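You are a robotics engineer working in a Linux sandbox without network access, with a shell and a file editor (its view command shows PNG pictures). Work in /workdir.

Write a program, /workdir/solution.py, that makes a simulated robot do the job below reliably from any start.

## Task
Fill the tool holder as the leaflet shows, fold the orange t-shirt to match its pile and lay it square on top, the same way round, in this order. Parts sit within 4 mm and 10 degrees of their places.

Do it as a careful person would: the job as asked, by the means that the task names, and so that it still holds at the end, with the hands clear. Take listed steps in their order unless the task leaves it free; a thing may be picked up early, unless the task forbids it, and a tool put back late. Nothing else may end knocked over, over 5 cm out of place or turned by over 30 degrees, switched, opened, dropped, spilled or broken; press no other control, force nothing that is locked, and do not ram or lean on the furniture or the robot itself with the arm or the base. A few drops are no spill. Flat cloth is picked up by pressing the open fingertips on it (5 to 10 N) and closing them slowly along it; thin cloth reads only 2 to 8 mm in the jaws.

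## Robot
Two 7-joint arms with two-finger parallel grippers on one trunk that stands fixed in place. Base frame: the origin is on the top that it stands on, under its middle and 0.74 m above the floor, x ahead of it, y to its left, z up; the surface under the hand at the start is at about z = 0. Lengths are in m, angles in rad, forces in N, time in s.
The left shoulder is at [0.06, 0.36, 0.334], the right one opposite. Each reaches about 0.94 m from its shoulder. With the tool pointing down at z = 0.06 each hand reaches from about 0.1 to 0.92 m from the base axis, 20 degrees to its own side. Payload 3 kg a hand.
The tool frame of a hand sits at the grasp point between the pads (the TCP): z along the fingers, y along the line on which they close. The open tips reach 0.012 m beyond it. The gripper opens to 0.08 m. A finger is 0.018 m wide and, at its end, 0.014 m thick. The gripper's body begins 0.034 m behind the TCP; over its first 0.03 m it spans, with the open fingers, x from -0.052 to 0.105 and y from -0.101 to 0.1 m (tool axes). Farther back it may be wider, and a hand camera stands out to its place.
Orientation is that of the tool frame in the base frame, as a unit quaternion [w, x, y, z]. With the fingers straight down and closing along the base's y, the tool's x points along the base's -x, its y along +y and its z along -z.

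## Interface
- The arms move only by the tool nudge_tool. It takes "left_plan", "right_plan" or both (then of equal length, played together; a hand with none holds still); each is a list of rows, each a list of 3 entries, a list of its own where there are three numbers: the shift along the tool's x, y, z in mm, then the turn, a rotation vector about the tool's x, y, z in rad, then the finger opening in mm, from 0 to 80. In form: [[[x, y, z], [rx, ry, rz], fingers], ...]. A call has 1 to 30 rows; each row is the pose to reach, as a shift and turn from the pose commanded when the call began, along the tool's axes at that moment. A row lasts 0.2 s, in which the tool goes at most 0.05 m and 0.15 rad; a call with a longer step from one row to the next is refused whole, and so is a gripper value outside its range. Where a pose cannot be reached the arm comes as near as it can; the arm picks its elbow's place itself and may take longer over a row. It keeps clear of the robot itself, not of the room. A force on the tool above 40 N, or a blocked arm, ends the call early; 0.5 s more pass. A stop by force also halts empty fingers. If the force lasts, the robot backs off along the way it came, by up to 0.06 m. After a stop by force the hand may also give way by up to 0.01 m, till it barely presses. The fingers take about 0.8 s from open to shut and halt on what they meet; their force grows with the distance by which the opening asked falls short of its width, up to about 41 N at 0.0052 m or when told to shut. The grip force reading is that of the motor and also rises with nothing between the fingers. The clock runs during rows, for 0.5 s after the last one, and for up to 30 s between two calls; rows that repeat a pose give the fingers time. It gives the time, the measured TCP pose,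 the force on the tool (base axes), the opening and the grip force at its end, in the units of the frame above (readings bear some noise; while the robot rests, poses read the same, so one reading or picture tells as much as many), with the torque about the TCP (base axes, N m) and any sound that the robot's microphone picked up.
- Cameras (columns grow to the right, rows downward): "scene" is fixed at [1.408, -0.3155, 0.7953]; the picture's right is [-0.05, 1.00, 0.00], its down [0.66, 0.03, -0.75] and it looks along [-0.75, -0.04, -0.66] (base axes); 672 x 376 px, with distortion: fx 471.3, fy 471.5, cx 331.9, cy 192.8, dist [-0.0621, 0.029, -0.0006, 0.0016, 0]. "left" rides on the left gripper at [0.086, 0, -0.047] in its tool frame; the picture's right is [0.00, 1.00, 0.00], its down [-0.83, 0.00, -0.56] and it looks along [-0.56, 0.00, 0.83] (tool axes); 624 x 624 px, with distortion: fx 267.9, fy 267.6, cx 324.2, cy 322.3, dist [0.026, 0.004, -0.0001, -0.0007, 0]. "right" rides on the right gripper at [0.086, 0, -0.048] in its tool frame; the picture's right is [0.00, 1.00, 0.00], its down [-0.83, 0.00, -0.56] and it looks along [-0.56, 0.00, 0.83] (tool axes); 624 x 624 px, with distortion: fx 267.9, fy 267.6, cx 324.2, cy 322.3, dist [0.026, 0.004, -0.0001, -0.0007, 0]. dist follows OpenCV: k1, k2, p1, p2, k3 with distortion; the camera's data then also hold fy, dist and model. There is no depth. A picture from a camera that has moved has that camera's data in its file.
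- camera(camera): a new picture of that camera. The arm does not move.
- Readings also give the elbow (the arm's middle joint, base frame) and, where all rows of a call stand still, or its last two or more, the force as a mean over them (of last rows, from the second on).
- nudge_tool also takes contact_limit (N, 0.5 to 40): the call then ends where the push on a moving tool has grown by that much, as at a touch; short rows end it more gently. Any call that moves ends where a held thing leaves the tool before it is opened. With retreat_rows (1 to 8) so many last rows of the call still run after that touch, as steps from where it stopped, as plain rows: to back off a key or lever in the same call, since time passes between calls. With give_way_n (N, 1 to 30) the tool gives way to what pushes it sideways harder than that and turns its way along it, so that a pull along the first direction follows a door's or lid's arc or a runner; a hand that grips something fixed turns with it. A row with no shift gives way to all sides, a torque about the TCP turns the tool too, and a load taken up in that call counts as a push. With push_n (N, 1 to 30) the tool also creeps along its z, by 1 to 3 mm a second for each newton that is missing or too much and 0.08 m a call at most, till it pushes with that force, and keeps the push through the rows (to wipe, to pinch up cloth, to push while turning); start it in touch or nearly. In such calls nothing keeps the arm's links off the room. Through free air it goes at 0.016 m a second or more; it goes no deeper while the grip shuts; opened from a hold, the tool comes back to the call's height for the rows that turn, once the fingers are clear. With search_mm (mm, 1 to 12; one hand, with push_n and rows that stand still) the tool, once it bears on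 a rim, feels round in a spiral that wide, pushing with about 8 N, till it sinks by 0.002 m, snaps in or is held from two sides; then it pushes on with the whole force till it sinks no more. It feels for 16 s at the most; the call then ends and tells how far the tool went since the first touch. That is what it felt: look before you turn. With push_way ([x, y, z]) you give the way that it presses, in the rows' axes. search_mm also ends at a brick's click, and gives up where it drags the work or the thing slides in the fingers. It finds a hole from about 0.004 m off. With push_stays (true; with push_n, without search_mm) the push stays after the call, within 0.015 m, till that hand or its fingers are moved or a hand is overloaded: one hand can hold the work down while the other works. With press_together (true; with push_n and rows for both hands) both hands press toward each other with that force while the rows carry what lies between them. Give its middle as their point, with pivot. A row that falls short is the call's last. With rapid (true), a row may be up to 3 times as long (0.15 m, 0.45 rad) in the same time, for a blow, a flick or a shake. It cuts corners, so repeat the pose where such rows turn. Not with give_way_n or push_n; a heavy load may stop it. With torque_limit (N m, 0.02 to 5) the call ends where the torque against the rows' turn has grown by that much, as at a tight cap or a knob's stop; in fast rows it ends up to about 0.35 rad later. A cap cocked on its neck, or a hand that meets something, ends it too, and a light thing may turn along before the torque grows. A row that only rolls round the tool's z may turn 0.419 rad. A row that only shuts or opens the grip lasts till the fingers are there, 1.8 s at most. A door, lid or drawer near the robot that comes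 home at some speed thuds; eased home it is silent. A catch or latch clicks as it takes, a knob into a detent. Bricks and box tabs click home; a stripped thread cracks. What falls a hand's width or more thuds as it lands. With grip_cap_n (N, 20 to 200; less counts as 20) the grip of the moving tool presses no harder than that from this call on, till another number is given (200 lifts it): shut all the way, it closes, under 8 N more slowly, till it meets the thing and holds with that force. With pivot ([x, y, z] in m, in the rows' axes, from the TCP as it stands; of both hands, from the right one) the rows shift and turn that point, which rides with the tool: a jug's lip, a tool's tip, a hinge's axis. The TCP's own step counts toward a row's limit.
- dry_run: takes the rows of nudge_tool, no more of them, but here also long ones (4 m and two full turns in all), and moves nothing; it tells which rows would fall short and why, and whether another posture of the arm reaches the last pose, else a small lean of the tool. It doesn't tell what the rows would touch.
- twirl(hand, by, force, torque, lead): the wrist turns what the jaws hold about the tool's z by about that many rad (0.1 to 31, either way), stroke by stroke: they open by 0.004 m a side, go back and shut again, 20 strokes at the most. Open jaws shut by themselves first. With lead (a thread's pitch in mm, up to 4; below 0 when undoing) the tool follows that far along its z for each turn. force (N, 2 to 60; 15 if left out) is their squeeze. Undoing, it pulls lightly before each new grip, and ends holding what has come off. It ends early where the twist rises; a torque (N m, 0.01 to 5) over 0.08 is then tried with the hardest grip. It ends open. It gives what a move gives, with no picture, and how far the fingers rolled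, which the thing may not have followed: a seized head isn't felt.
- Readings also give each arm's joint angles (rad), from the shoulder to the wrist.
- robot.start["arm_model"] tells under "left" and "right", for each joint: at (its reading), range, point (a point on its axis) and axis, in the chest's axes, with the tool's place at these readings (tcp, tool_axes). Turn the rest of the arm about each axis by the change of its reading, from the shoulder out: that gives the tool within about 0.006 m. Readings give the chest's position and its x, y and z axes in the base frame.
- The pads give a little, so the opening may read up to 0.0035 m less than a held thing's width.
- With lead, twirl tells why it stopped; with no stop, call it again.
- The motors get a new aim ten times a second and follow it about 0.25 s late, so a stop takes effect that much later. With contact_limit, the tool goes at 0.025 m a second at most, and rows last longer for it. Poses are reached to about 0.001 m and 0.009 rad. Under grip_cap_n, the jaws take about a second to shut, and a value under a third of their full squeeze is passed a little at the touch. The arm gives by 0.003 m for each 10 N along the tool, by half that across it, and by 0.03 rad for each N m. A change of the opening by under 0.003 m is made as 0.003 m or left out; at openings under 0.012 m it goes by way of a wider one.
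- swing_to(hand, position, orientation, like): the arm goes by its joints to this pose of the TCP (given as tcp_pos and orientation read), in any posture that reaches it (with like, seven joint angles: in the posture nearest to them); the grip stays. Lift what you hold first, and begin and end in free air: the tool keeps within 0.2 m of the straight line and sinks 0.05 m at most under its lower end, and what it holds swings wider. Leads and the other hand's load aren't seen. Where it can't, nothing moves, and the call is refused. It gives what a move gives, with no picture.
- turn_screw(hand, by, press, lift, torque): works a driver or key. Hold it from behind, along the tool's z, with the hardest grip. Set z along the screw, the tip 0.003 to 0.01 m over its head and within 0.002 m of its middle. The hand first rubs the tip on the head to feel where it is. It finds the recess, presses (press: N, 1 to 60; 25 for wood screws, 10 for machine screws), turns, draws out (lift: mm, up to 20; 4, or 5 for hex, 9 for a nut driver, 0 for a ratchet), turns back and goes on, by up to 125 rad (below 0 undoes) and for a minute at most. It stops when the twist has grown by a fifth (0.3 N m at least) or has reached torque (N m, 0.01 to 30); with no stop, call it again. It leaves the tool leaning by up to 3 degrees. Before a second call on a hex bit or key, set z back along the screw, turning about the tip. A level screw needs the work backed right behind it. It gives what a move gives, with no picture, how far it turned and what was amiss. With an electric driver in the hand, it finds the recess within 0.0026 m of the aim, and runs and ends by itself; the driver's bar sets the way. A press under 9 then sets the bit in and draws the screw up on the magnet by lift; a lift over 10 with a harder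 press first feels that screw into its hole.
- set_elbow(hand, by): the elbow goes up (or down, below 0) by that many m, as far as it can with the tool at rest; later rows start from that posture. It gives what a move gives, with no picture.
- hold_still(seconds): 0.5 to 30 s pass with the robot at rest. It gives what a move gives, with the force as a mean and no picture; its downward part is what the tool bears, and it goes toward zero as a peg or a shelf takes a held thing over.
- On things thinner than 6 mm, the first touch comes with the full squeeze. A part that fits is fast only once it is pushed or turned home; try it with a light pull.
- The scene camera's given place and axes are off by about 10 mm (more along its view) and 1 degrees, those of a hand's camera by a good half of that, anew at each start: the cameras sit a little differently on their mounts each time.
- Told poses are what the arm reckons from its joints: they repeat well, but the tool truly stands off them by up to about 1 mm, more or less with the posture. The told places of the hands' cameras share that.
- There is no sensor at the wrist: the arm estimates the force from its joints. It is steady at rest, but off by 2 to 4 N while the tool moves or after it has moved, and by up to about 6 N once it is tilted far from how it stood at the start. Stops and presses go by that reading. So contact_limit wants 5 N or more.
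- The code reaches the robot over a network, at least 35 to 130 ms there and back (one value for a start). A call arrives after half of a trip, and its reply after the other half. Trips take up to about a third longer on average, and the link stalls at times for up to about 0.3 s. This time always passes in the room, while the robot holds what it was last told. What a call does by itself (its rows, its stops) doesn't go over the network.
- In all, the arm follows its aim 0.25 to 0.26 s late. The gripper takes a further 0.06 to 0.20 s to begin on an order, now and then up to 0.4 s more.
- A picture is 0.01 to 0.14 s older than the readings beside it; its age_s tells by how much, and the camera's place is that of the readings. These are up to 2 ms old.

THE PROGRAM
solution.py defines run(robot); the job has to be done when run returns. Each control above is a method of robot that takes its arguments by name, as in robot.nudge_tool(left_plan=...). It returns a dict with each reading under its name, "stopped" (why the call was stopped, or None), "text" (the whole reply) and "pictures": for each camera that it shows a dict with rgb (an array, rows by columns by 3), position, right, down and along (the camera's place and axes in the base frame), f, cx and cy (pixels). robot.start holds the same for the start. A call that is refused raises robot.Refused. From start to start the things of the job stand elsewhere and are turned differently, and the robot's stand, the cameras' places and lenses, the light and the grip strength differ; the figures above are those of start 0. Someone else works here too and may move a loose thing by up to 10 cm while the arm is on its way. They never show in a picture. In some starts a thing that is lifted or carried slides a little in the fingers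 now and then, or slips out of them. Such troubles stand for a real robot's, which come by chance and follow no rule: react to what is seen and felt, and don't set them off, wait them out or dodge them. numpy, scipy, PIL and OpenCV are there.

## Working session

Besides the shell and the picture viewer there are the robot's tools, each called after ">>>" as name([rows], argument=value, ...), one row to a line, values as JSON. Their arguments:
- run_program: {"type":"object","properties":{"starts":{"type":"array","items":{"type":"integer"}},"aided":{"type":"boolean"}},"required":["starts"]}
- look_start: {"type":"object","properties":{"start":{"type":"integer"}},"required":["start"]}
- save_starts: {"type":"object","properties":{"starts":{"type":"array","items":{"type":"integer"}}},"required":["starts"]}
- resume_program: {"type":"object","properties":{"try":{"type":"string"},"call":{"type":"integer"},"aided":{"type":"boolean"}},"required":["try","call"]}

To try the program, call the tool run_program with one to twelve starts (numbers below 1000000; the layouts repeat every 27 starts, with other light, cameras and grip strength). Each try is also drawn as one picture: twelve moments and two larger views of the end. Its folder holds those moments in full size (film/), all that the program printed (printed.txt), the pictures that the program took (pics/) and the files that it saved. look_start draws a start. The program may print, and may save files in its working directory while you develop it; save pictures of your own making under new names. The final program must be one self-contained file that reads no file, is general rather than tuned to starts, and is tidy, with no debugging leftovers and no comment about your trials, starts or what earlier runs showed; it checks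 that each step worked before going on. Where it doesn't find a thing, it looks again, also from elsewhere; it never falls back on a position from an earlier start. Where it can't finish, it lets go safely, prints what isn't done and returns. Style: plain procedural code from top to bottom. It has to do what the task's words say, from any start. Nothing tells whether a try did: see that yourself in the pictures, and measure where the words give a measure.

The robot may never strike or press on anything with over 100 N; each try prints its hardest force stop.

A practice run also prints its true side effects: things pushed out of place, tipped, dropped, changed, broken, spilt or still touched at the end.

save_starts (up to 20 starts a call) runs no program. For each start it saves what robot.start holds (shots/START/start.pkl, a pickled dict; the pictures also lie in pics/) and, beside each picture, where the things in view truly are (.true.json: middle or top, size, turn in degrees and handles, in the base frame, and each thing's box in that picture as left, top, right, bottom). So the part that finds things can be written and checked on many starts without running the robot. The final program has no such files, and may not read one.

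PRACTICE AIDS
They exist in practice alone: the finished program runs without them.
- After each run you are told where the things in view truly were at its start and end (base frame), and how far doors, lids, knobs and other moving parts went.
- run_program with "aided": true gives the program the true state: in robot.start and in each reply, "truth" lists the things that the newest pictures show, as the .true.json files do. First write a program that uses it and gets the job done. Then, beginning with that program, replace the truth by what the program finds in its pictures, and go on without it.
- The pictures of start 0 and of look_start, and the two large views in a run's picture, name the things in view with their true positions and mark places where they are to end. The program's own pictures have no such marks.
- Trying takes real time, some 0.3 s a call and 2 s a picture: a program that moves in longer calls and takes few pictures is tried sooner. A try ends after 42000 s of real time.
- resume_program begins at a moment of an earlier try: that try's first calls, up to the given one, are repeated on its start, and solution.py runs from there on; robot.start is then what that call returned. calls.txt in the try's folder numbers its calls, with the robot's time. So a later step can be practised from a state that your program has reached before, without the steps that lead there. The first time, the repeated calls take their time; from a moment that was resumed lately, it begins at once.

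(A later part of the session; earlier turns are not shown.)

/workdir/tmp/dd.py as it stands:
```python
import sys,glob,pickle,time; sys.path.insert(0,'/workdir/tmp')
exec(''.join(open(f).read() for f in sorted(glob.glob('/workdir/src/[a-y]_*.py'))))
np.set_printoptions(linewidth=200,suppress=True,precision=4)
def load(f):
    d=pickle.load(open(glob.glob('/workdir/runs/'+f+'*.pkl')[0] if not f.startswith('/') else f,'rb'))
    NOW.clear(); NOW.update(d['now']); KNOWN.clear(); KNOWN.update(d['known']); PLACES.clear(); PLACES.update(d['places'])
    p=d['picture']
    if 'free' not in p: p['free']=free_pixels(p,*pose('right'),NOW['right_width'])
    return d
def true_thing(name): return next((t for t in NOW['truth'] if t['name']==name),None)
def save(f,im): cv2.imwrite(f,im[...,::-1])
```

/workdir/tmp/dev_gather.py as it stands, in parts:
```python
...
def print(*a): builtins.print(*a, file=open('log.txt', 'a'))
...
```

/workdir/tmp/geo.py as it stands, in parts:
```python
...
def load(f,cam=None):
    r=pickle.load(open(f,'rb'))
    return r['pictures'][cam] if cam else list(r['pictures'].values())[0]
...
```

```bash
cd /workdir; cat src/b_camera.py src/d_tools.py
```

```text
# ---------------------------------------------------------------- the hand camera

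def mounted(picture, mount):
    """The picture with its camera's place and axes set right by a small shift and turn on the mount."""
    axes = np.array([picture['right'], picture['down'], picture['along']])
    return dict(picture, place=picture['position'] + mount[:3] @ axes, axes=cv2.Rodrigues(mount[3:6])[0] @ axes)


def project(picture, points):
    local = (points - picture['place']) @ picture['axes'].T
    x, y = np.moveaxis(local[..., :2] / np.maximum(local[..., 2:], 1e-3), -1, 0)
    k1, k2, p1, p2, k3 = picture['dist']
    r = np.minimum(x * x + y * y, 4)
    bend = 1 + r * (k1 + r * (k2 + r * k3))
    return np.stack([(x * bend + 2 * p1 * x * y + p2 * (r + 2 * x * x)) * picture['f'] + picture['cx'],
                     (y * bend + 2 * p2 * x * y + p1 * (r + 2 * y * y)) * picture['fy'] + picture['cy']], -1)


def sample(image, pixels):
    return cv2.remap(image, np.atleast_2d(pixels).astype(np.float32).reshape(len(pixels), -1, 2), None, cv2.INTER_LINEAR)


def tones(rgb):
    """Warmth, greenness and lightness of each pixel; shade changes the first two little."""
    red, green, blue = np.log(cv2.GaussianBlur(rgb.astype(np.float32), (0, 0), 0.7) + 4).transpose(2, 0, 1)
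    return np.dstack([red - blue, green - (red + blue) / 2, (red + green + blue) / 3])


def bench_tone(picture):
    """The tone of the blue bench where it is lit."""
    pixels = tones(picture['rgb'])[picture['free'] > 0]
    pixels = pixels[(pixels[:, 0] < -0.1) & (abs(pixels[:, 1]) < 0.12)]
    return np.median(pixels[pixels[:, 2] > np.percentile(pixels[:, 2], 97) - 0.35], 0)


def free_pixels(picture, place, axes, width):
    """1 where the hand itself does not hide the view."""
    hidden = np.zeros(picture['rgb'].shape[:2], np.uint8)
    for box in hand_boxes(width * 1000)[:6]:
        pixels = project(picture, box_corners(box) @ axes.T + place)
        cv2.fillConvexPoly(hidden, cv2.convexHull(pixels.astype(np.int32)), 1)
    hidden[530:] = 1
    return 1 - cv2.dilate(hidden, np.ones((11, 11)), borderValue=1).astype(np.float32)


def photo(robot):
    time.sleep(0.3)
    picture = mounted(robot.camera(camera='right')['pictures']['right'], KNOWN['mount'])
    picture['free'] = free_pixels(picture, *pose('right'), NOW['right_width'])
    return picture


def edge_map(picture, blur):
    """Where edges run, faint or strong, as vectors of a length near 1 at twice the angle of the edges' normals."""
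    image = np.log(cv2.GaussianBlur(picture['rgb'].astype(np.float32), (0, 0), blur) + 12)
    image = 2 * image - image.mean(2, keepdims=True)
    slopes = (cv2.Sobel(image, -1, 1, 0) + 1j * cv2.Sobel(image, -1, 0, 1)) * blur / 7
    power = (abs(slopes) ** 2).sum(2)
    doubled = (slopes ** 2).sum(2) / (0.4 * power + 1.2 * cv2.GaussianBlur(power, (0, 0), 2.2 * blur) + 0.001) * picture['free']
    return np.dstack([doubled.real, doubled.imag]).astype(np.float32)


def colours(picture):
    """How surely each pixel has each of the colours that matter, from 0 to 1, and where edges run."""
    warm, green, light = (tones(picture['rgb']) - KNOWN['bench']).astype(np.float32).transpose(2, 0, 1)
    shade = np.minimum(light, 0)
    return {'grey': ramp(warm - 0.12 * shade, 0.14, 0.3) * ramp(warm, 0.75, 0.58) * ramp(abs(green), 0.14, 0.08),
            'red': ramp(-green - 0.1 * warm, 0.04, 0.14) * ramp(warm, 0.1, 0.4),
            'brass': ramp(green - 0.06 * warm, 0.04, 0.12) * ramp(warm, 0.5, 0.9),
            'blue': ramp(warm - 0.1 * shade, -0.28, -0.52),
            'green': ramp(green, 0.06, 0.18) * ramp(warm, 0.8, 0.55),
            'lit': ramp(light, -1.9, -1.1), 'light': light, 'edges': edge_map(picture, max(0.9, 0.2 / picture['place'][2]))}


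def cover(row_sums, pixels):
    """The sum of a map, given by its running sums along the rows, over the hull of some pixels, and the hull's area."""
    hull = cv2.convexHull(pixels.astype(np.float32))[:, 0]
    hull = np.roll(hull, -hull[:, 1].argmin(), 0)
    k = hull[:, 1].argmax()
    pitch = (hull[k, 1] - hull[0, 1]) / 60
    y = hull[0, 1] + pitch * (np.arange(60) + 0.5)
    x = np.array([np.interp(y, side[:, 1], side[:, 0]) for side in (hull[:k + 1], np.vstack([hull[k:], hull[:1]])[::-1])])
    sums = map_coordinates(row_sums, [np.array([y, y]), np.clip(x - 0.5, 0, row_sums.shape[1] - 1)], order=1)
    return (sums[0] - sums[1]).sum() * pitch, max((x[0] - x[1]).sum() * pitch, 1)


def edges_near(picture, points, tangents, reach):
    """For each point of an outline the pixel of the nearest sharp edge, the edge's normal and whether there is one."""
    pixels = project(picture, points)
    along = project(picture, points + 1e-3 * tangents) - pixels
    along /= np.linalg.norm(along, axis=1, keepdims=True) + 1e-9
    normals = np.c_[along[:, 1], -along[:, 0]]
    steps = np.arange(-reach - 2, reach + 2.1, 0.5)
    image = picture['rgb'].astype(np.float32)
    profile = sum(sample(image, (pixels + k * along)[:, None] + steps[:, None] * normals[:, None]) for k in (-1, 0, 1)) / 3
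    slope = np.linalg.norm(gaussian_filter1d(profile, 1.5, axis=1, order=1), axis=2)
    peaks = (slope >= np.roll(slope, 1, 1)) & (slope > np.roll(slope, -1, 1)) & (abs(steps) <= reach)
    score = peaks * slope / (np.linalg.norm(gaussian_filter1d(profile, 6, axis=1), axis=2) + 25) * (1 - (steps / reach) ** 2 / 2)
    rows, best = np.arange(len(points)), np.clip(score.argmax(1), 1, len(steps) - 2)
    before, peak, after = (slope[rows, best + k] for k in (-1, 0, 1))
    offsets = steps[best] + 0.25 * (before - after) / np.minimum(before - 2 * peak + after, -1e-6)
    return pixels + offsets[:, None] * normals, normals, (score[rows, best] > 0.02) & (sample(picture['free'], pixels)[:, 0] > 0.9)


# ---------------------------------------------------------------- seating the tools

def opening_for(name):
    return 2300 * SEATS[name][2] + 7


def grips(name, lying):
    """Ways to hold a tool: their costs, and the hand's places and axes in the tool's own frame.

    Those that cost 1 or more only serve to shift the tool on the bench.
    """
    if lying:
        spots = {'plumb bob': (0.069, 0.064, 0.04), 'chalk flask': (0.058, 0.035, 0.015)}.get(name, (0.076, 0.084, 0.05, 0.02))
        leans = (24, 18, 12) if name == 'plumb bob' else (18, 12, 6)
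        ways = [((leans[0] - lean) / 40 + 0.1 * k, along, 0, down(180, lean)) for k, along in enumerate(spots[:2]) for lean in leans]
        ways += [(1 - lean / 200 + abs(slant) / 50, along, 0, down(yaw + slant, lean))
                 for along in spots for yaw in (0, 180) for slant in (0, -15, 15) for lean in (0, -20, -40)]
    elif name == 'chalk flask':
        ways = [(abs(lean + 50) / 100, 0, 0.06, down(0, lean)) for lean in (-40, -50, -65)]
    elif name == 'chalk reel':
        ways = [(abs(lean) / 80 + (abs(slant) / 20) ** 2, 0, 0.029, down(yaw + slant, lean))
                for yaw in (0, 180) for slant in (0, -7, 7, -14, 14, -28, 28, -40, 40) for lean in (0, 10, -10, -20, -30, -45)]
    else:
        ways = [(abs(lean) / 80, 0, 0.029, down(0, lean)) for lean in (0, -10, -25, -40)]
    foot, axes = resting(name, np.zeros(3), lying, 0)
    places = [at_height(foot + along * axes[:, 2], max(z, lowest_point(hand, opening_for(name)) + 0.0012)) for _, along, z, hand in ways]
    return np.array([way[0] for way in ways]), (places - foot) @ axes, axes.T @ np.array([way[3] for way in ways])


def easiest(name, holds, foot, axes, spins, lifts=(0,), opening=None):
    """For each hold, the best way to have the hand on the tool at a pose that may be spun about the vertical and lifted.

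    Gives the costs, the tool's poses and the arm's postures; a cost over 2 means that there is no way.
    """
    cloud, count, opening = obstacles(name), len(holds[0]), opening_for(name) if opening is None else opening
    spun = np.array([turn(UP, spin) @ axes for spin in spins])
    places = foot + np.einsum('sij,hj->hsi', spun, holds[0]).reshape(-1, 3)
    hands = (spun @ holds[1][:, None]).reshape(-1, 3, 3)
    heights = np.r_[lifts, max(lifts) + np.array([0.015, 0.035, 0.06])]
    rooms = np.array([hand_room(places + z * UP, hands, opening, cloud) for z in heights])
    rooms = np.minimum.accumulate(rooms[::-1])[::-1][:len(lifts)]
    costs = np.interp(rooms, [-0.02, 0, 0.003, 0.008, 0.025], [12, 2, 0.6, 0.15, 0]) + 35 * np.array(lifts)[:, None]
    lift, cost, q = np.take(lifts, costs.argmin(0)), costs.min(0), np.zeros((len(places), 7))
    clear = cost < 2
    if clear.any():
        q[clear], effort = postures('right', (places + lift[:, None] * UP)[clear], hands[clear], cloud)
        cost[clear] += effort
    best = cost.reshape(count, -1).argmin(1)
    index = np.arange(count) * len(spins) + best
    return cost[index], [(foot + z * UP, frame) for z, frame in zip(lift[index], spun[best])], q[index]


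def ways_to_seat(name, holds):
    floor = SEATS[name][3]
    return easiest(name, holds, *seat_of(name), [0] if name == 'chalk reel' else range(0, 360, 8),
                   np.arange(0.001, min(0.026, BLOCK[2] - floor - 0.005), 0.002))


def ways_to_shift(name, holds, lying):
    """The best ways to put the tool down in easy reach, on the clearest spot before the holder."""
    yaw = KNOWN['holder'][2] + (not lying) * np.pi / 2
    spots = [resting(name, np.r_[on_holder([x, y, 0])[:2], yaw], lying, 0) for x in (0.15, 0.18) for y in np.arange(0.16, -0.1, -0.03)]
    cloud = obstacles(name)
    rooms = [np.linalg.norm((tool_points(name) @ axes.T + foot)[::5, None] - cloud, axis=2).min() for foot, axes in spots]
    return easiest(name, holds, *spots[np.minimum(rooms, 0.045).argmax()], (0, -15, 15) if lying or name == 'chalk reel' else range(0, 360, 15))


def plan_pick(name, tried):
    """The hold, the tool's pose and the arm's posture for picking a tool up, and whether it can then be seated; or None."""
    foot, axes = PLACES[name]
    lying = is_lying(axes)
    costs, *holds = grips(name, lying)
    picks, poses, q = easiest(name, holds, foot, axes, [0] if lying or name == 'chalk reel' else range(0, 360, 12))
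    for direct in (True, False) if foot[2] < 0.02 else (False,):
        usable = np.flatnonzero((picks < 2) & ((costs < 1) | (not direct)))
        if len(usable):
            some = [hold[usable] for hold in holds]
            puts = (ways_to_seat(name, some) if direct else ways_to_shift(name, some, lying))[0]
            puts += [0.3 * tried.count(k) * (1 + tried.count(k)) for k in usable]
            if puts.min() < 1.6:
                tried.append(usable[np.argmin(costs[usable] + picks[usable] + puts + 9 * (puts >= 1.6))])
                return (holds[0][tried[-1]], holds[1][tried[-1]]), poses[tried[-1]], q[tried[-1]], direct
    return None


def hand_on(hold, foot, axes):
    return foot + axes @ hold[0], axes @ hold[1]


def settle(robot, place, axes):
    """Moves the right hand to a pose and takes out what is left over."""
    for _ in range(3):
        if not move(robot, 'right', place, axes, step=0.015):
            return False
        if np.linalg.norm(pose('right')[0] - place) < 6e-4 and angle_between(pose('right')[1], axes) < 0.4:
            break
    return True


def holding(name):
    return abs(NOW['right_width'] - 2 * SEATS[name][2] + 0.002) < 0.008


def let_go(robot, name):
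    set_fingers(robot, 'right', min(1000 * NOW['right_width'] + 5, opening_for(name)))
    set_fingers(robot, 'right', opening_for(name))
    rise(robot, 'right', pose('right')[0][2] + 0.07)


def pick_up(robot, name, hold, foot, axes, q):
    """Takes a tool with about the hold planned. Gives the hold that it has, or None where it came up empty."""
    place, hand = hand_on(hold, foot, axes)
    if not travel(robot, 'right', place + 0.06 * UP, hand, obstacles(), q):
        return None
    set_fingers(robot, 'right', opening_for(name))
    seen = look_again(name, photo(robot), foot, axes) if foot[2] < 0.02 else (foot, axes)
    if seen is None:
        return None
    place, hand = hand_on(hold, *seen)
    move(robot, 'right', place + 0.045 * UP, hand)
    if move(robot, 'right', place + 0.001 * UP, hand, step=0.005, contact_limit=8) and settle(robot, place, hand):
        set_fingers(robot, 'right', 0)
        hold = (pose('right')[0] - seen[0]) @ seen[1], seen[1].T @ pose('right')[1]
        if holding(name) and move(robot, 'right', place + 0.03 * UP, step=0.015):
            return hold
    let_go(robot, name)
    return None


def carry(robot, name, hold, foot, axes, q):
    """Carries the held tool to a pose in free air."""
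    place, hand = hand_on(hold, foot, axes)
    load = (tool_points(name) - hold[0]) @ hold[1]
    return travel(robot, 'right', place, hand, obstacles(name), q, load) and settle(robot, place, hand) and holding(name)


def lower_into_hole(robot, place, hand, rim):
    """Lowers the held tool to a place and feels for the hole where the rim stops it; rim is the hand's height then."""
    for _ in range(2):
        if pose('right')[0][2] > place[2] + 0.002 + 0.1 * (rim - place[2]):
            move(robot, 'right', place, hand, step=0.005, contact_limit=6)
    if pose('right')[0][2] > rim - 0.0035:
        play(robot, {'right': [(*pose('right'), 0)] * 3}, push_n=6, push_way=(-UP @ hand).tolist(), search_mm=7)
    return pose('right')[0][2] < rim - 0.0035


def lower_reel(robot, hold, foot, axes):
    """Sets the reel's round end in, holds it against the pocket's end and sways the tail until that goes in too."""
    place, hand = hand_on(hold, at_height(foot, BLOCK[2] - 0.006) - 0.0005 * axes[:, 0], axes)
    if not lower_into_hole(robot, place, hand, place[2] + 0.006):
        return False
    start = foot + pose('right')[0] - hand_on(hold, foot, axes)[0] + 0.0005 * axes[:, 0]
    heights = np.linspace(start[2], min(start[2], foot[2] + 0.001), 18)
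    sways = 2.2 * np.sin(np.arange(18) * np.pi / 4) * ramp(np.arange(18), 16, 8)
    return play(robot, {'right': [(*hand_on(hold, at_height(start, z) + 0.0017 * axes[:, 0], turn(UP, sway) @ axes), 0)
                                  for z, sway in zip(heights, sways)]})


def insert(robot, name, hold):
    """Carries the held tool to its seat and lowers it. Tells whether it went in."""
    _, ((foot, axes),), (q,) = ways_to_seat(name, [np.array([part]) for part in hold])
    foot = at_height(foot, max(foot[2] - 0.005, SEATS[name][3] + 0.001))
    place, hand = hand_on(hold, foot, axes)
    if not carry(robot, name, hold, at_height(foot, BLOCK[2] + 0.01), axes, q):
        return False
    if name == 'chalk reel':
        return lower_reel(robot, hold, foot, axes)
    return lower_into_hole(robot, place, hand, place[2] + BLOCK[2] - foot[2])


def set_aside(robot, name, hold, lying):
    """Sets the held tool down on a clear spot of the bench, from where it is easier to take."""
    _, ((foot, axes),), (q,) = ways_to_shift(name, [np.array([part]) for part in hold], lying)
    rise(robot, 'right', pose('right')[0][2] + 0.02)
    carry(robot, name, hold, foot + 0.015 * UP, axes, q)
    if holding(name):
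        move(robot, 'right', at_height(pose('right')[0], hand_on(hold, foot, axes)[0][2]), step=0.005, contact_limit=6)


def touch(robot, name, point, leans):
    """Brings the shut fingertips down on a point until they feel something. Gives how far above the point that was."""
    hands = np.array([down(0, lean) for lean in leans])
    offsets = np.array([lowest_point(hand, 0) * UP for hand in hands])
    costs, poses, q = easiest(name, (offsets, hands), point, np.eye(3), range(0, 360, 15), opening=0)
    k = np.argmin(costs + np.abs(leans) / 100)
    place, hand = hand_on((offsets[k], hands[k]), *poses[k])
    set_fingers(robot, 'right', 0)
    if costs[k] > 4 or not travel(robot, 'right', place + 0.025 * UP, hand, obstacles(), q[k]):
        raise RuntimeError(f'the {name} is out of reach')
    move(robot, 'right', place - 0.008 * UP, hand, step=0.003, contact_limit=5)
    return pose('right')[0][2] - place[2]


def lies_flush(robot, name):
    """Feels with the fingertips whether a flat tool lies on its pocket's floor."""
    foot, axes = seat_of(name)
    height = touch(robot, name, foot + axes @ ([-0.045, 0, 0.032] if name == 'chalk reel' else [0, 0, 0.03]), [0, -20])
    rise(robot, 'right', pose('right')[0][2] + 0.06)
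    return height < 0.0035


def drag_clear(robot, name):
    """Draws a tool that the fingers cannot get round a little way toward the free bench, by pressing on it."""
    foot, axes = PLACES[name]
    points, cloud = tool_points(name) @ axes.T + foot, obstacles(name)
    if np.ptp(points[:, 2]) > 0.05:
        raise RuntimeError(f'there is no way to take the {name}')
    crest, cloud = points[points[:, 2] > points[:, 2].max() - 0.003], cloud[cloud[:, 2] < 0.06]
    middle, reaches = crest.mean(0), np.linalg.norm(crest - shoulder_of('right'), axis=1)
    top = at_height(middle + ramp(reaches.mean(), 0.85, 0.9) * 0.85 * (crest[reaches.argmin()] - middle), crest[:, 2].max())
    ways = ring(0.045, 0, 16)
    rooms = np.array([[np.linalg.norm((points[::3, None] + part * way - cloud)[..., :2], axis=2).min() for way in ways] for part in (0.4, 1)])
    costs = np.linalg.norm(top + ways - on_holder([0.16, 0.08, top[2]]), axis=1) - 4 * np.minimum(rooms, [[0.01], [0.025]]).sum(0)
    touch(robot, name, top, [0, -20, -40, -55])
    place, hand = pose('right')
    rows = rows_through({'right': [(place, hand, 0)] * 4 + [(place + ways[costs.argmin()], hand, 0)]}, 0.005)
    play(robot, rows, push_n=10, push_way=(-UP @ hand).tolist())
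    rise(robot, 'right', pose('right')[0][2] + 0.06)


def straighten(robot, name):
    """Sets a tool that stands on its point upright in its hole, with two pinches crosswise."""
    foot, axes = seat_of(name)
    hold = 0.074 * UP, down(0)
    for spins in ((45, 225), (135, 315)):
        _, (seat,), (q,) = easiest(name, [np.array([part]) for part in hold], foot, axes, spins)
        place, hand = hand_on(hold, *seat)
        if travel(robot, 'right', place + 0.06 * UP, hand, obstacles(), q):
            set_fingers(robot, 'right', opening_for(name) + 8)
            if move(robot, 'right', place, hand, step=0.005, contact_limit=8):
                play(robot, {'right': [(place, hand, 0), (place + 0.003 * UP, hand, 0), (place + 0.003 * UP, hand, 0), (place, hand, 0)]})
            let_go(robot, name)


def look_round(robot, name, inserted=False):
    """Looks for a tool, in its seat if it was put there, from one place after another; notes the loose ones too."""
    PLACES.pop(name, None)
    set_fingers(robot, 'right', 80)
    for x, y, yaw in LOOKOUTS:
        travel(robot, 'right', np.array([x, y, 0.25]), down(yaw), obstacles())
        picture = photo(robot)
        if inserted and shows_in_seat(name, picture):
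            PLACES[name] = seat_of(name)
            DONE.append(name)
        spot_tools(picture)
        if name in PLACES:
            return
    raise RuntimeError(f'the {name} was not found')


def try_seating(robot, name, hold, place, q, direct):
    """Picks a tool up as planned and puts it in its seat, or else aside. Tells whether it went in."""
    hold = pick_up(robot, name, hold, *place, q)
    if hold is None:
        return False
    inserted = direct and insert(robot, name, hold)
    if not inserted and holding(name):
        set_aside(robot, name, hold, is_lying(place[1]))
    let_go(robot, name)
    if inserted:
        PLACES[name] = seat_of(name)
    return inserted


def seat_tool(robot, name):
    tried = []
    if name not in PLACES:
        look_round(robot, name)
    for _ in range(10):
        plan = plan_pick(name, tried)
        if plan is None:
            drag_clear(robot, name)
        inserted = plan is not None and try_seating(robot, name, *plan)
        if inserted and name == 'plumb bob':
            straighten(robot, name)
        if inserted and name in FLAT and not lies_flush(robot, name):
            continue
        look_round(robot, name, inserted)
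        if name in DONE:
            return
    raise RuntimeError(f'the {name} would not go into its seat')
```

>>> resume_program(try="074_start114", call=354, aided=true)

```text
start 114: the program ran to its end; ended at 644 s after 40 calls; force stops 0; side effects: none; picture: runs/075_start114/film.png
truly, at the start (base frame, m): chalk reel middle [0.949, -0.332, 0.016], turned 126.0 degrees; pocket tape middle [0.844, -0.376, 0.015], turned 126.0 degrees; plumb bob middle [0.795, -0.298, 0.013], turned 125.0 degrees; white crayon middle [0.74, -0.251, 0.009], turned 135.0 degrees; black crayon middle [0.676, -0.253, 0.009], turned 134.0 degrees; chalk flask middle [0.918, -0.465, 0.051], turned 134.0 degrees; orange t-shirt middle [0.453, -0.155, 0.002], its own corners (two of the hem, then the upper outer ends) [[0.508, 0.158, 0.002], [0.766, -0.1, 0.003], [0.558, -0.439, 0.003], [0.169, -0.051, 0.003]], the middle of its top edge [0.295, -0.313, 0.002], 100% lying open; tool holder leaflet middle [0.66, -0.696, 0.133], turned 141.0 degrees
truly, at the end (base frame, m): chalk reel middle [0.802, -0.462, 0.053], turned 135.0 degrees; pocket tape middle [0.722, -0.382, 0.052], turned -88.0 degrees; plumb bob middle [0.703, -0.476, 0.049], turned 0.0 degrees; white crayon middle [0.774, -0.549, 0.064], turned -3.0 degrees; black crayon middle [0.741, -0.516, 0.064], turned -13.0 degrees; chalk flask middle [0.66, -0.435, 0.059], turned 89.0 degrees; orange t-shirt middle [0.171, 0.149, 0.054], its own corners (two of the hem, then the upper outer ends) [[0.13, 0.045, 0.051], [0.075, 0.087, 0.055], [0.111, 0.158, 0.05], [0.213, 0.109, 0.051]], the middle of its top edge [0.093, 0.065, 0.049], 27% lying open; folded orange t-shirt middle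 [0.157, 0.155, 0.031], turned 145.0 degrees; folded orange t-shirt middle [0.165, 0.147, 0.01], turned 142.0 degrees
```

>>> resume_program(try="074_start119", call=359, aided=true)

```text
start 119: the program ran to its end; ended at 635 s after 38 calls; force stops 0; side effects: none; picture: runs/076_start119/film.png
truly, at the start (base frame, m): chalk reel middle [0.9, -0.365, 0.016], turned 123.0 degrees; pocket tape middle [0.798, -0.385, 0.015], turned 141.0 degrees; plumb bob middle [0.785, -0.292, 0.013], turned 140.0 degrees; white crayon middle [0.729, -0.274, 0.009], turned 132.0 degrees; black crayon middle [0.624, -0.295, 0.009], turned 116.0 degrees; chalk flask middle [0.878, -0.486, 0.051], turned 130.0 degrees; orange t-shirt middle [0.418, -0.19, 0.002], its own corners (two of the hem, then the upper outer ends) [[0.473, 0.122, 0.002], [0.73, -0.136, 0.003], [0.522, -0.474, 0.003], [0.134, -0.086, 0.003]], the middle of its top edge [0.26, -0.349, 0.002], 100% lying open
truly, at the end (base frame, m): chalk reel middle [0.766, -0.498, 0.053], turned 136.0 degrees; pocket tape middle [0.686, -0.419, 0.052], turned -172.0 degrees; plumb bob middle [0.667, -0.511, 0.048], turned -14.0 degrees; white crayon middle [0.74, -0.584, 0.064], turned -3.0 degrees; black crayon middle [0.706, -0.551, 0.064], turned -11.0 degrees; chalk flask middle [0.626, -0.471, 0.059], turned 90.0 degrees; orange t-shirt middle [0.179, 0.182, 0.053], its own corners (two of the hem, then the upper outer ends) [[0.096, 0.092, 0.051], [0.063, 0.17, 0.052], [0.162, 0.151, 0.046], [0.132, 0.197, 0.052]], the middle of its top edge [0.069, 0.144, 0.049], 28% lying open; folded orange t-shirt middle [0.176, 0.186, 0.031], turned 120.0 degrees; folded orange t-shirt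 middle [0.178, 0.186, 0.01], turned 117.0 degrees
```

>>> resume_program(try="074_start124", call=306, aided=true)

```text
start 124: the program ran to its end; ended at 579 s after 40 calls; force stops 0; side effects: none; picture: runs/077_start124/film.png
truly, at the start (base frame, m): chalk reel middle [0.907, -0.341, 0.016], turned 130.0 degrees; pocket tape middle [0.83, -0.376, 0.015], turned 130.0 degrees; plumb bob middle [0.762, -0.335, 0.013], turned 133.0 degrees; white crayon middle [0.69, -0.322, 0.009], turned 134.0 degrees; black crayon middle [0.648, -0.254, 0.009], turned 130.0 degrees; chalk flask middle [0.866, -0.433, 0.051], turned 132.0 degrees; orange t-shirt middle [0.418, -0.19, 0.002], its own corners (two of the hem, then the upper outer ends) [[0.473, 0.122, 0.002], [0.73, -0.136, 0.003], [0.522, -0.474, 0.003], [0.134, -0.086, 0.003]], the middle of its top edge [0.259, -0.349, 0.002], 100% lying open; tool holder leaflet middle [0.568, -0.758, 0.133], turned 133.0 degrees
truly, at the end (base frame, m): chalk reel middle [0.765, -0.497, 0.053], turned 136.0 degrees; pocket tape middle [0.685, -0.417, 0.052], turned 158.0 degrees; plumb bob middle [0.668, -0.513, 0.049], turned -43.0 degrees; white crayon middle [0.74, -0.584, 0.064], turned -2.0 degrees; black crayon middle [0.705, -0.551, 0.064], turned -3.0 degrees; chalk flask middle [0.626, -0.472, 0.059], turned 115.0 degrees; orange t-shirt middle [0.192, 0.147, 0.053], its own corners (two of the hem, then the upper outer ends) [[0.166, 0.029, 0.05], [0.106, 0.059, 0.059], [0.154, 0.152, 0.05], [0.141, 0.145, 0.061]], the middle of its top edge [0.131, 0.052, 0.049], 27% lying open; folded orange t-shirt middle [0.187, 0.146, 0.031], turned 154.0 degrees; folded orange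 t-shirt middle [0.195, 0.141, 0.01], turned 151.0 degrees
```

>>> resume_program(try="067_start84", call=368, aided=true)

```text
start 84: the program ran to its end; ended at 661 s after 38 calls; force stops 0; side effects: none; picture: runs/078_start84/film.png
truly, at the start (base frame, m): chalk reel middle [0.875, -0.331, 0.016], turned 138.0 degrees; pocket tape middle [0.825, -0.422, 0.015], turned 147.0 degrees; plumb bob middle [0.768, -0.311, 0.013], turned 125.0 degrees; white crayon middle [0.749, -0.253, 0.009], turned 130.0 degrees; black crayon middle [0.645, -0.344, 0.009], turned 133.0 degrees; chalk flask middle [0.867, -0.498, 0.051], turned 106.0 degrees; orange t-shirt middle [0.418, -0.19, 0.002], its own corners (two of the hem, then the upper outer ends) [[0.473, 0.122, 0.002], [0.73, -0.136, 0.003], [0.522, -0.474, 0.003], [0.134, -0.086, 0.003]], the middle of its top edge [0.259, -0.349, 0.002], 100% lying open; tool holder leaflet middle [0.578, -0.757, 0.133], turned 131.0 degrees
truly, at the end (base frame, m): chalk reel middle [0.765, -0.497, 0.053], turned 135.0 degrees; pocket tape middle [0.686, -0.418, 0.052], turned 47.0 degrees; plumb bob middle [0.666, -0.514, 0.049], turned 79.0 degrees; white crayon middle [0.738, -0.583, 0.064], turned 5.0 degrees; black crayon middle [0.705, -0.55, 0.064], turned -17.0 degrees; chalk flask middle [0.625, -0.471, 0.059], turned 36.0 degrees; orange t-shirt middle [0.178, 0.142, 0.053], its own corners (two of the hem, then the upper outer ends) [[0.102, 0.04, 0.048], [0.052, 0.109, 0.053], [0.142, 0.207, 0.051], [0.128, 0.159, 0.064]], the middle of its top edge [0.078, 0.086, 0.048], 29% lying open; folded orange t-shirt middle [0.178, 0.14, 0.031], turned 127.0 degrees; folded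 orange t-shirt middle [0.177, 0.144, 0.01], turned 124.0 degrees
```

```bash
cd /workdir; for r in 075_start114 076_start119 077_start124 078_start84; do echo == $r; grep -E 'TRUTH|RESUME|reach|STOP' runs/$r/log.txt; done; cd tmp; python3 side.py 075_start114 076_start119 077_start124 078_start84
```

```text
== 075_start114
RESUME 0.00022360679774999158 /workdir/runs/074_start114 354 /workdir/runs/074_start114/state_340_measure_shirt.pkl
TRUTH 0 {'centre': [0.002, -0.012, 0.054], 'corners': [[0.104, 0.083, 0.046], [-0.101, 0.095, 0.087], [-0.116, -0.116, 0.044], [0.113, -0.117, 0.047]], 'top_z': 0.088, 'own_corners': [[-0.106, -0.039, 0.051], [-0.103, 0.028, 0.056], [-0.025, 0.041, 0.05], [-0.006, -0.069, 0.051]], 'lies_open': 0.27, 'neck': [-0.111, 0.002, 0.049]}
reach 13 13
TRUTH 1 {'centre': [0.002, -0.012, 0.054], 'corners': [[0.104, 0.083, 0.046], [-0.095, 0.11, 0.067], [-0.116, -0.116, 0.044], [0.113, -0.117, 0.047]], 'top_z': 0.08, 'own_corners': [[-0.106, -0.039, 0.051], [-0.104, 0.03, 0.055], [-0.025, 0.042, 0.05], [-0.006, -0.069, 0.051]], 'lies_open': 0.27, 'neck': [-0.111, 0.002, 0.049]}
== 076_start119
RESUME 0.00046904157598233866 /workdir/runs/074_start119 359 /workdir/runs/074_start119/state_345_measure_shirt.pkl
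TRUTH 0 {'centre': [-0.001, -0.006, 0.053], 'corners': [[-0.112, 0.1, 0.05], [-0.125, -0.11, 0.05], [0.102, -0.118, 0.053], [0.107, 0.082, 0.057]], 'top_z': 0.082, 'own_corners': [[-0.118, -0.044, 0.051], [-0.109, 0.04, 0.052], [-0.031, -0.024, 0.046], [-0.035, 0.03, 0.052]], 'lies_open': 0.28, 'neck': [-0.116, 0.015, 0.049]}
reach 7 13
TRUTH 1 {'centre': [-0.001, -0.006, 0.053], 'corners': [[-0.112, 0.1, 0.05], [-0.125, -0.11, 0.05], [0.102, -0.118, 0.053], [0.107, 0.082, 0.057]], 'top_z': 0.081, 'own_corners': [[-0.118, -0.044, 0.051], [-0.109, 0.04, 0.052], [-0.031, -0.024, 0.046], [-0.035, 0.03, 0.052]], 'lies_open': 0.28, 'neck': [-0.116, 0.015, 0.049]}
== 077_start124
RESUME 0.0003741657386773937 /workdir/runs/074_start124 306 /workdir/runs/074_start124/state_292_measure_shirt.pkl
TRUTH 0 {'centre': [0.004, -0.007, 0.053], 'corners': [[0.106, 0.092, 0.058], [-0.111, 0.087, 0.051], [-0.118, -0.115, 0.047], [0.115, -0.104, 0.065]], 'top_z': 0.088, 'own_corners': [[-0.114, -0.035, 0.05], [-0.114, 0.03, 0.059], [-0.009, 0.03, 0.05], [-0.022, 0.038, 0.06]], 'lies_open': 0.27, 'neck': [-0.109, 0.005, 0.049]}
reach 13 13
TRUTH 1 {'centre': [0.003, -0.006, 0.053], 'corners': [[0.106, 0.092, 0.058], [-0.098, 0.106, 0.06], [-0.118, -0.114, 0.048], [0.115, -0.104, 0.065]], 'top_z': 0.082, 'own_corners': [[-0.114, -0.035, 0.05], [-0.114, 0.032, 0.059], [-0.009, 0.03, 0.05], [-0.021, 0.039, 0.061]], 'lies_open': 0.27, 'neck': [-0.109, 0.006, 0.049]}
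== 078_start84
RESUME 0.0003000000000000132 /workdir/runs/067_start84 368 /workdir/runs/067_start84/state_354_measure_shirt.pkl
TRUTH 0 {'centre': [0.001, 0.002, 0.053], 'corners': [[-0.113, 0.105, 0.038], [-0.124, -0.109, 0.041], [0.108, -0.104, 0.065], [0.105, 0.095, 0.056]], 'top_z': 0.087, 'own_corners': [[-0.121, -0.034, 0.048], [-0.12, 0.05, 0.053], [0.011, 0.076, 0.051], [-0.029, 0.046, 0.064]], 'lies_open': 0.28, 'neck': [-0.113, 0.017, 0.048]}
reach 13 13
TRUTH 1 {'centre': [0.001, 0.002, 0.053], 'corners': [[-0.116, 0.103, 0.048], [-0.124, -0.109, 0.041], [0.108, -0.104, 0.065], [0.105, 0.095, 0.056]], 'top_z': 0.082, 'own_corners': [[-0.121, -0.034, 0.048], [-0.12, 0.051, 0.053], [0.011, 0.076, 0.051], [-0.029, 0.046, 0.064]], 'lies_open': 0.29, 'neck': [-0.113, 0.017, 0.048]}
```

View /workdir/tmp/o.png

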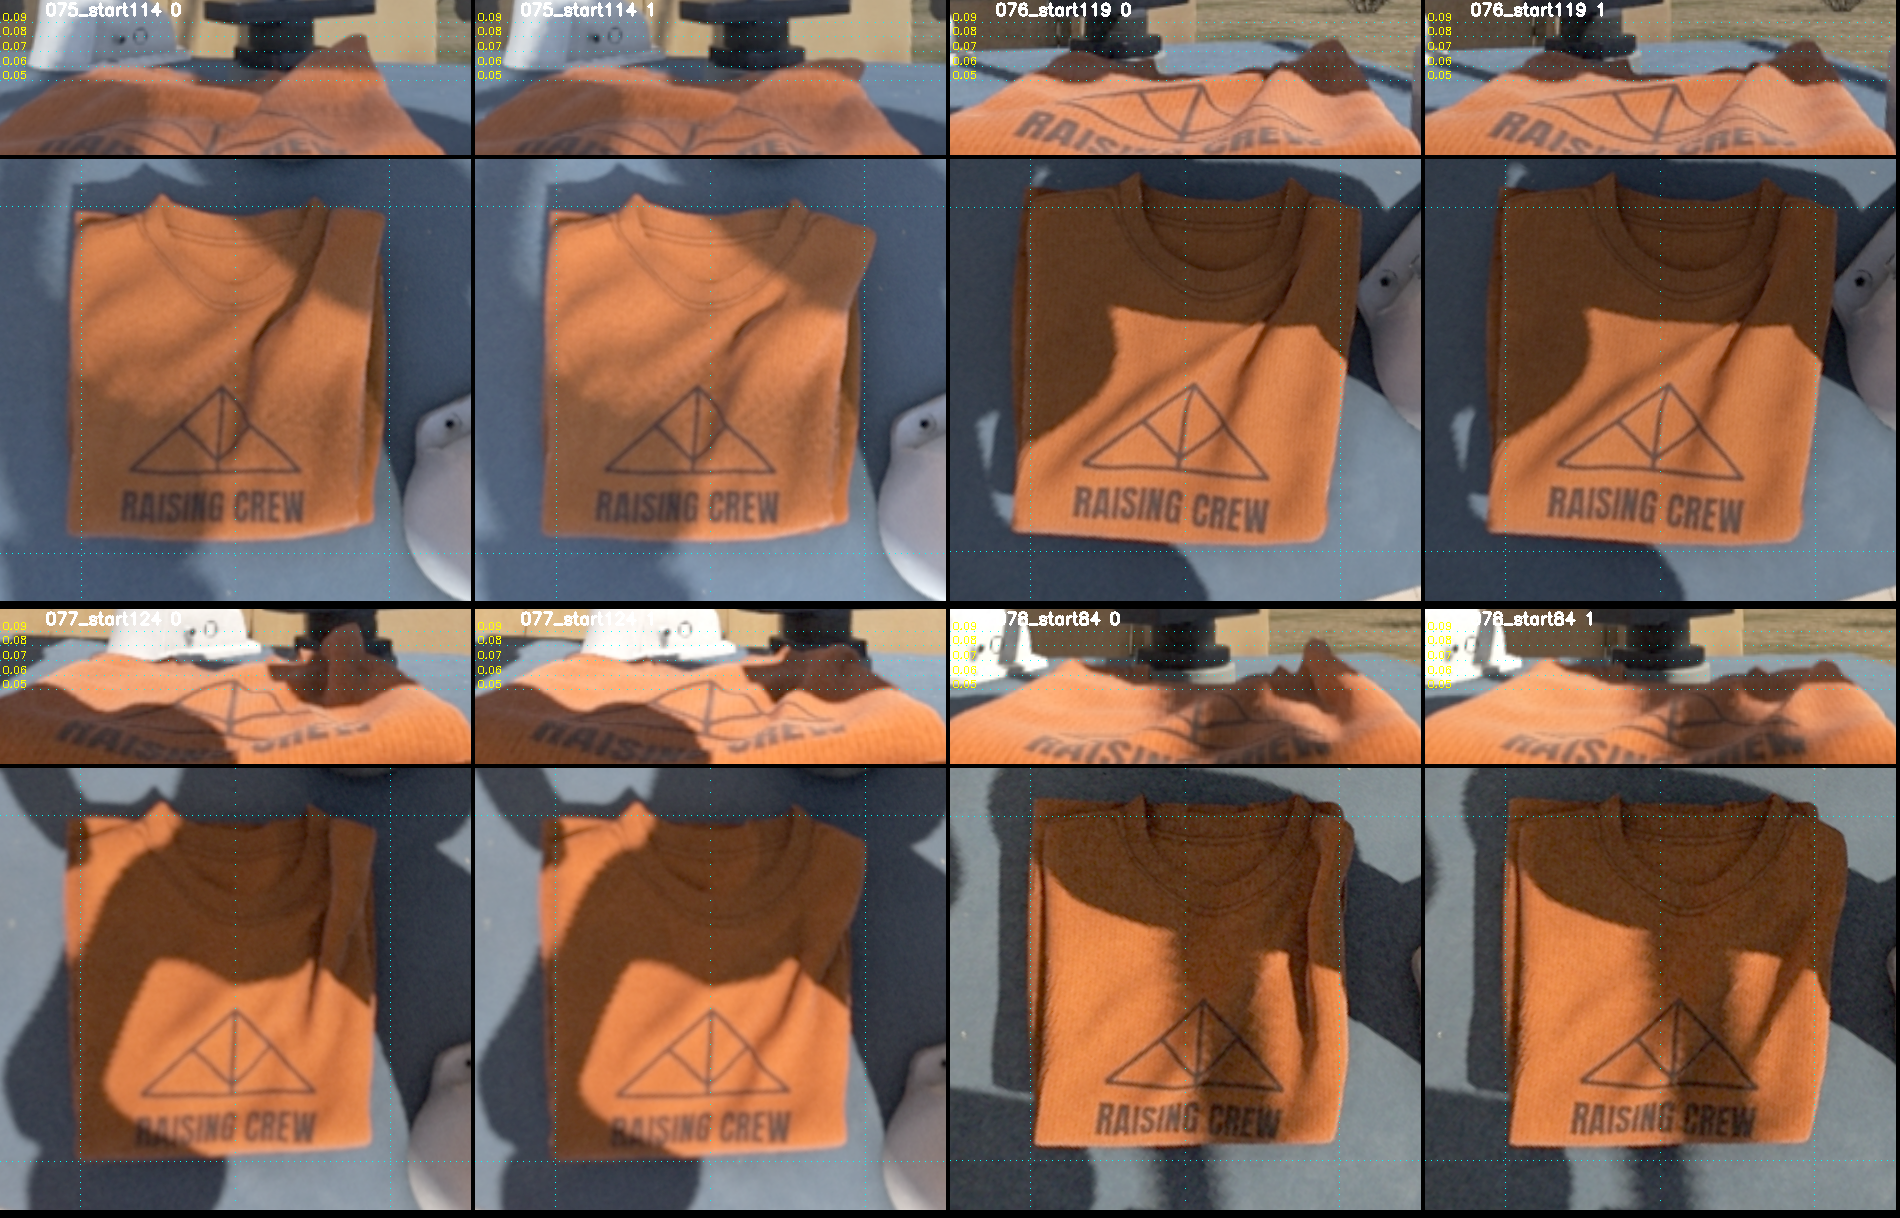

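```bash
cd /workdir; grep -n "def camera_post" -A14 src/c_find.py; grep -n "def obstacles" -A22 src/c_find.py; cat tmp/t_brush.py | head -60; cat tmp/sv.py; python3 -c "
import numpy as np
np.set_printoptions(precision=3,suppress=True,linewidth=200)
print(np.load('tmp/piles.npy'))"
```

```text
79:def camera_post():
80-    foot = [ring(0.046, z, 12) + [0.006, -0.002, 0] for z in (0, 0.03, 0.06, 0.09)]
81-    return np.vstack(foot + [ring(0.02, z, 8) + [0.004 - 0.225 * z, 0, 0] for z in np.arange(0.1, 0.8, 0.025)])
82-
83-
84-def obstacles(without=None):
85-    """Points on all that the hands must keep off: the camera post, the holder, the leaflet, the pile and the tools."""
86-    clouds = [camera_post()]
87-    if 'holder' in KNOWN:
88-        top = at_height(grid(np.linspace(-1, 1, 17), np.linspace(-1, 1, 23)).reshape(-1, 2), 1.0) * BLOCK
89-        y, z = grid(np.arange(-0.35, 0.24, 0.02), np.arange(0, 0.28, 0.02)).reshape(-1, 2).T
90-        clouds += [on_holder(top), on_holder(np.c_[-0.115 - 0.6 * z, y, z])]
91-    if 'pile' in KNOWN:
92-        clouds += [at_height(KNOWN['pile'][0] + ring(radius, 0), 0.045) for radius in (0.04, 0.08, 0.12)]
93-    return np.vstack(clouds + [tool_points(name) @ axes.T + foot for name, (foot, axes) in PLACES.items() if name != without])
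84:def obstacles(without=None):
85-    """Points on all that the hands must keep off: the camera post, the holder, the leaflet, the pile and the tools."""
86-    clouds = [camera_post()]
87-    if 'holder' in KNOWN:
88-        top = at_height(grid(np.linspace(-1, 1, 17), np.linspace(-1, 1, 23)).reshape(-1, 2), 1.0) * BLOCK
89-        y, z = grid(np.arange(-0.35, 0.24, 0.02), np.arange(0, 0.28, 0.02)).reshape(-1, 2).T
90-        clouds += [on_holder(top), on_holder(np.c_[-0.115 - 0.6 * z, y, z])]
91-    if 'pile' in KNOWN:
92-        clouds += [at_height(KNOWN['pile'][0] + ring(radius, 0), 0.045) for radius in (0.04, 0.08, 0.12)]
93-    return np.vstack(clouds + [tool_points(name) @ axes.T + foot for name, (foot, axes) in PLACES.items() if name != without])
94-
95-
96-def find_holder(robot):
97-    """Finds the holder and, from several views of it, how the camera sits on the hand."""
98-    for x, y, yaw in LOOKOUTS:
99-        travel(robot, 'right', np.array([x, y, 0.25]), down(yaw), obstacles())
100-        pictures = [photo(robot)]
101-        score, holder = spot_holder(pictures[0], np.array([x, y]), 0.25, np.radians(np.arange(0, 360, 5)))
102-        if score < 0.6:
103-            continue
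104-        KNOWN['holder'] = holder
105-        for side in (-90, 0, 90):
106-            travel(robot, 'right', at_height(holder, 0.16), down(np.degrees(holder[2]) + side), obstacles())
from sv import *
load(sorted(glob.glob('/workdir/runs/067_start84/*look_down.pkl'))[-1])
post=camera_post()
for k,(u,v,yaw) in enumerate(np.load('piles.npy')):
    yaw=yaw%180-90; m,sq=B(u,v),turn(UP,45+yaw); KNOWN['pile']=m,sq,None
    NOW['right_joint angles']=[0.9,0.05,0.0,2.8,0.05,0.4,0.1]
    short=max(0.111+0.104-(shoulder_of('left')-m)@sq[:,1],0)
    land=m+sq@[-0.076,0.053-short,0.075]; hand=right_landing(land)
    out=[]
    for P in (land-0.03*sq[:,1]+0.028*UP, land, land-0.015*sq[:,1], land-0.015*sq[:,1]+0.05*UP, land+0.05*sq[:,1]):
        q=solve('right',P[None],hand[None],np.array([NOW['right_joint angles']]),20)[0]
        out.append('%3d/%3d'%(1000*hand_room(P[None],hand[None],0,post)[0],1000*arm_room('right',q,post)[0]))
    print(k,round(short,3),*out)
from dd import *
EU=np.array([1,1,0])/2**.5; EV=np.array([-1,1,0])/2**.5
def B(u,v,z=0.): return np.multiply.outer(u,EU)+np.multiply.outer(v,EV)+np.multiply.outer(z,UP)
def uv(p): p=np.asarray(p); return np.stack([p[...,:2]@EU[:2],p[...,:2]@EV[:2]],-1)
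def oldpic(f):
    r=pickle.load(open(glob.glob('/workdir/runs/'+f+'*.pkl')[0],'rb')); p=list(r['pictures'].values())[0]
    p.setdefault('fy',p['f']); return mounted(p,np.zeros(6))
def top(p,u0,u1,v0,v1,z=0.01,res=0.001,lines=True):
    "columns = u, rows = -v"
    g=grid(np.arange(u0,u1,res),np.arange(v1,v0,-res)); im=sample(p['rgb'],project(p,B(g[...,0],g[...,1],z+0*g[...,0]))).copy()
    if lines:
        for u in np.arange(np.ceil(u0*10)/10,u1,0.1):
            x=int((u-u0)/res); im[::6,x]=255; cv2.putText(im,'%.1f'%u,(x+2,12),0,0.4,(255,255,0))
        for v in np.arange(np.ceil(v0*10)/10,v1,0.1):
            y=min(int((v1-v)/res),len(im)-1); im[y,::6]=255; cv2.putText(im,'%.1f'%v,(2,y-2),0,0.4,(255,255,0))
    return im
def hcat(ims):
    h=max(i.shape[0] for i in ims); return np.hstack([np.pad(i,((0,h-i.shape[0]),(0,4),(0,0))) for i in ims])
def vcat(ims):
    h=max(i.shape[1] for i in ims); return np.vstack([np.pad(i,((0,4),(0,h-i.shape[1]),(0,0))) for i in ims])
[[  0.296   0.006 -90.   ]
 [  0.228  -0.011  78.   ]
 [  0.233  -0.001  85.   ]
 [  0.225  -0.027  82.   ]
 [  0.233  -0.011  69.   ]
 [  0.23   -0.009  75.   ]
 [  0.224   0.002 -84.   ]
 [  0.231  -0.004  79.   ]
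 [  0.279  -0.073 -88.   ]
 [  0.219  -0.018 -75.   ]
 [  0.225  -0.016 -81.   ]
 [  0.256   0.007  75.   ]
 [  0.275   0.004  85.   ]
 [  0.267  -0.053  89.   ]
 [  0.258  -0.036 -73.   ]
 [  0.237  -0.035 -87.   ]
 [  0.235  -0.029 -71.   ]
 [  0.25   -0.035  70.   ]
 [  0.229   0.008  70.   ]
 [  0.264  -0.031 -84.   ]
 [  0.237  -0.049  82.   ]
 [  0.221  -0.038  81.   ]
 [  0.228   0.001 -84.   ]
 [  0.277  -0.03   80.   ]
 [  0.245  -0.018 -88.   ]
 [  0.293  -0.085 -88.   ]]
```

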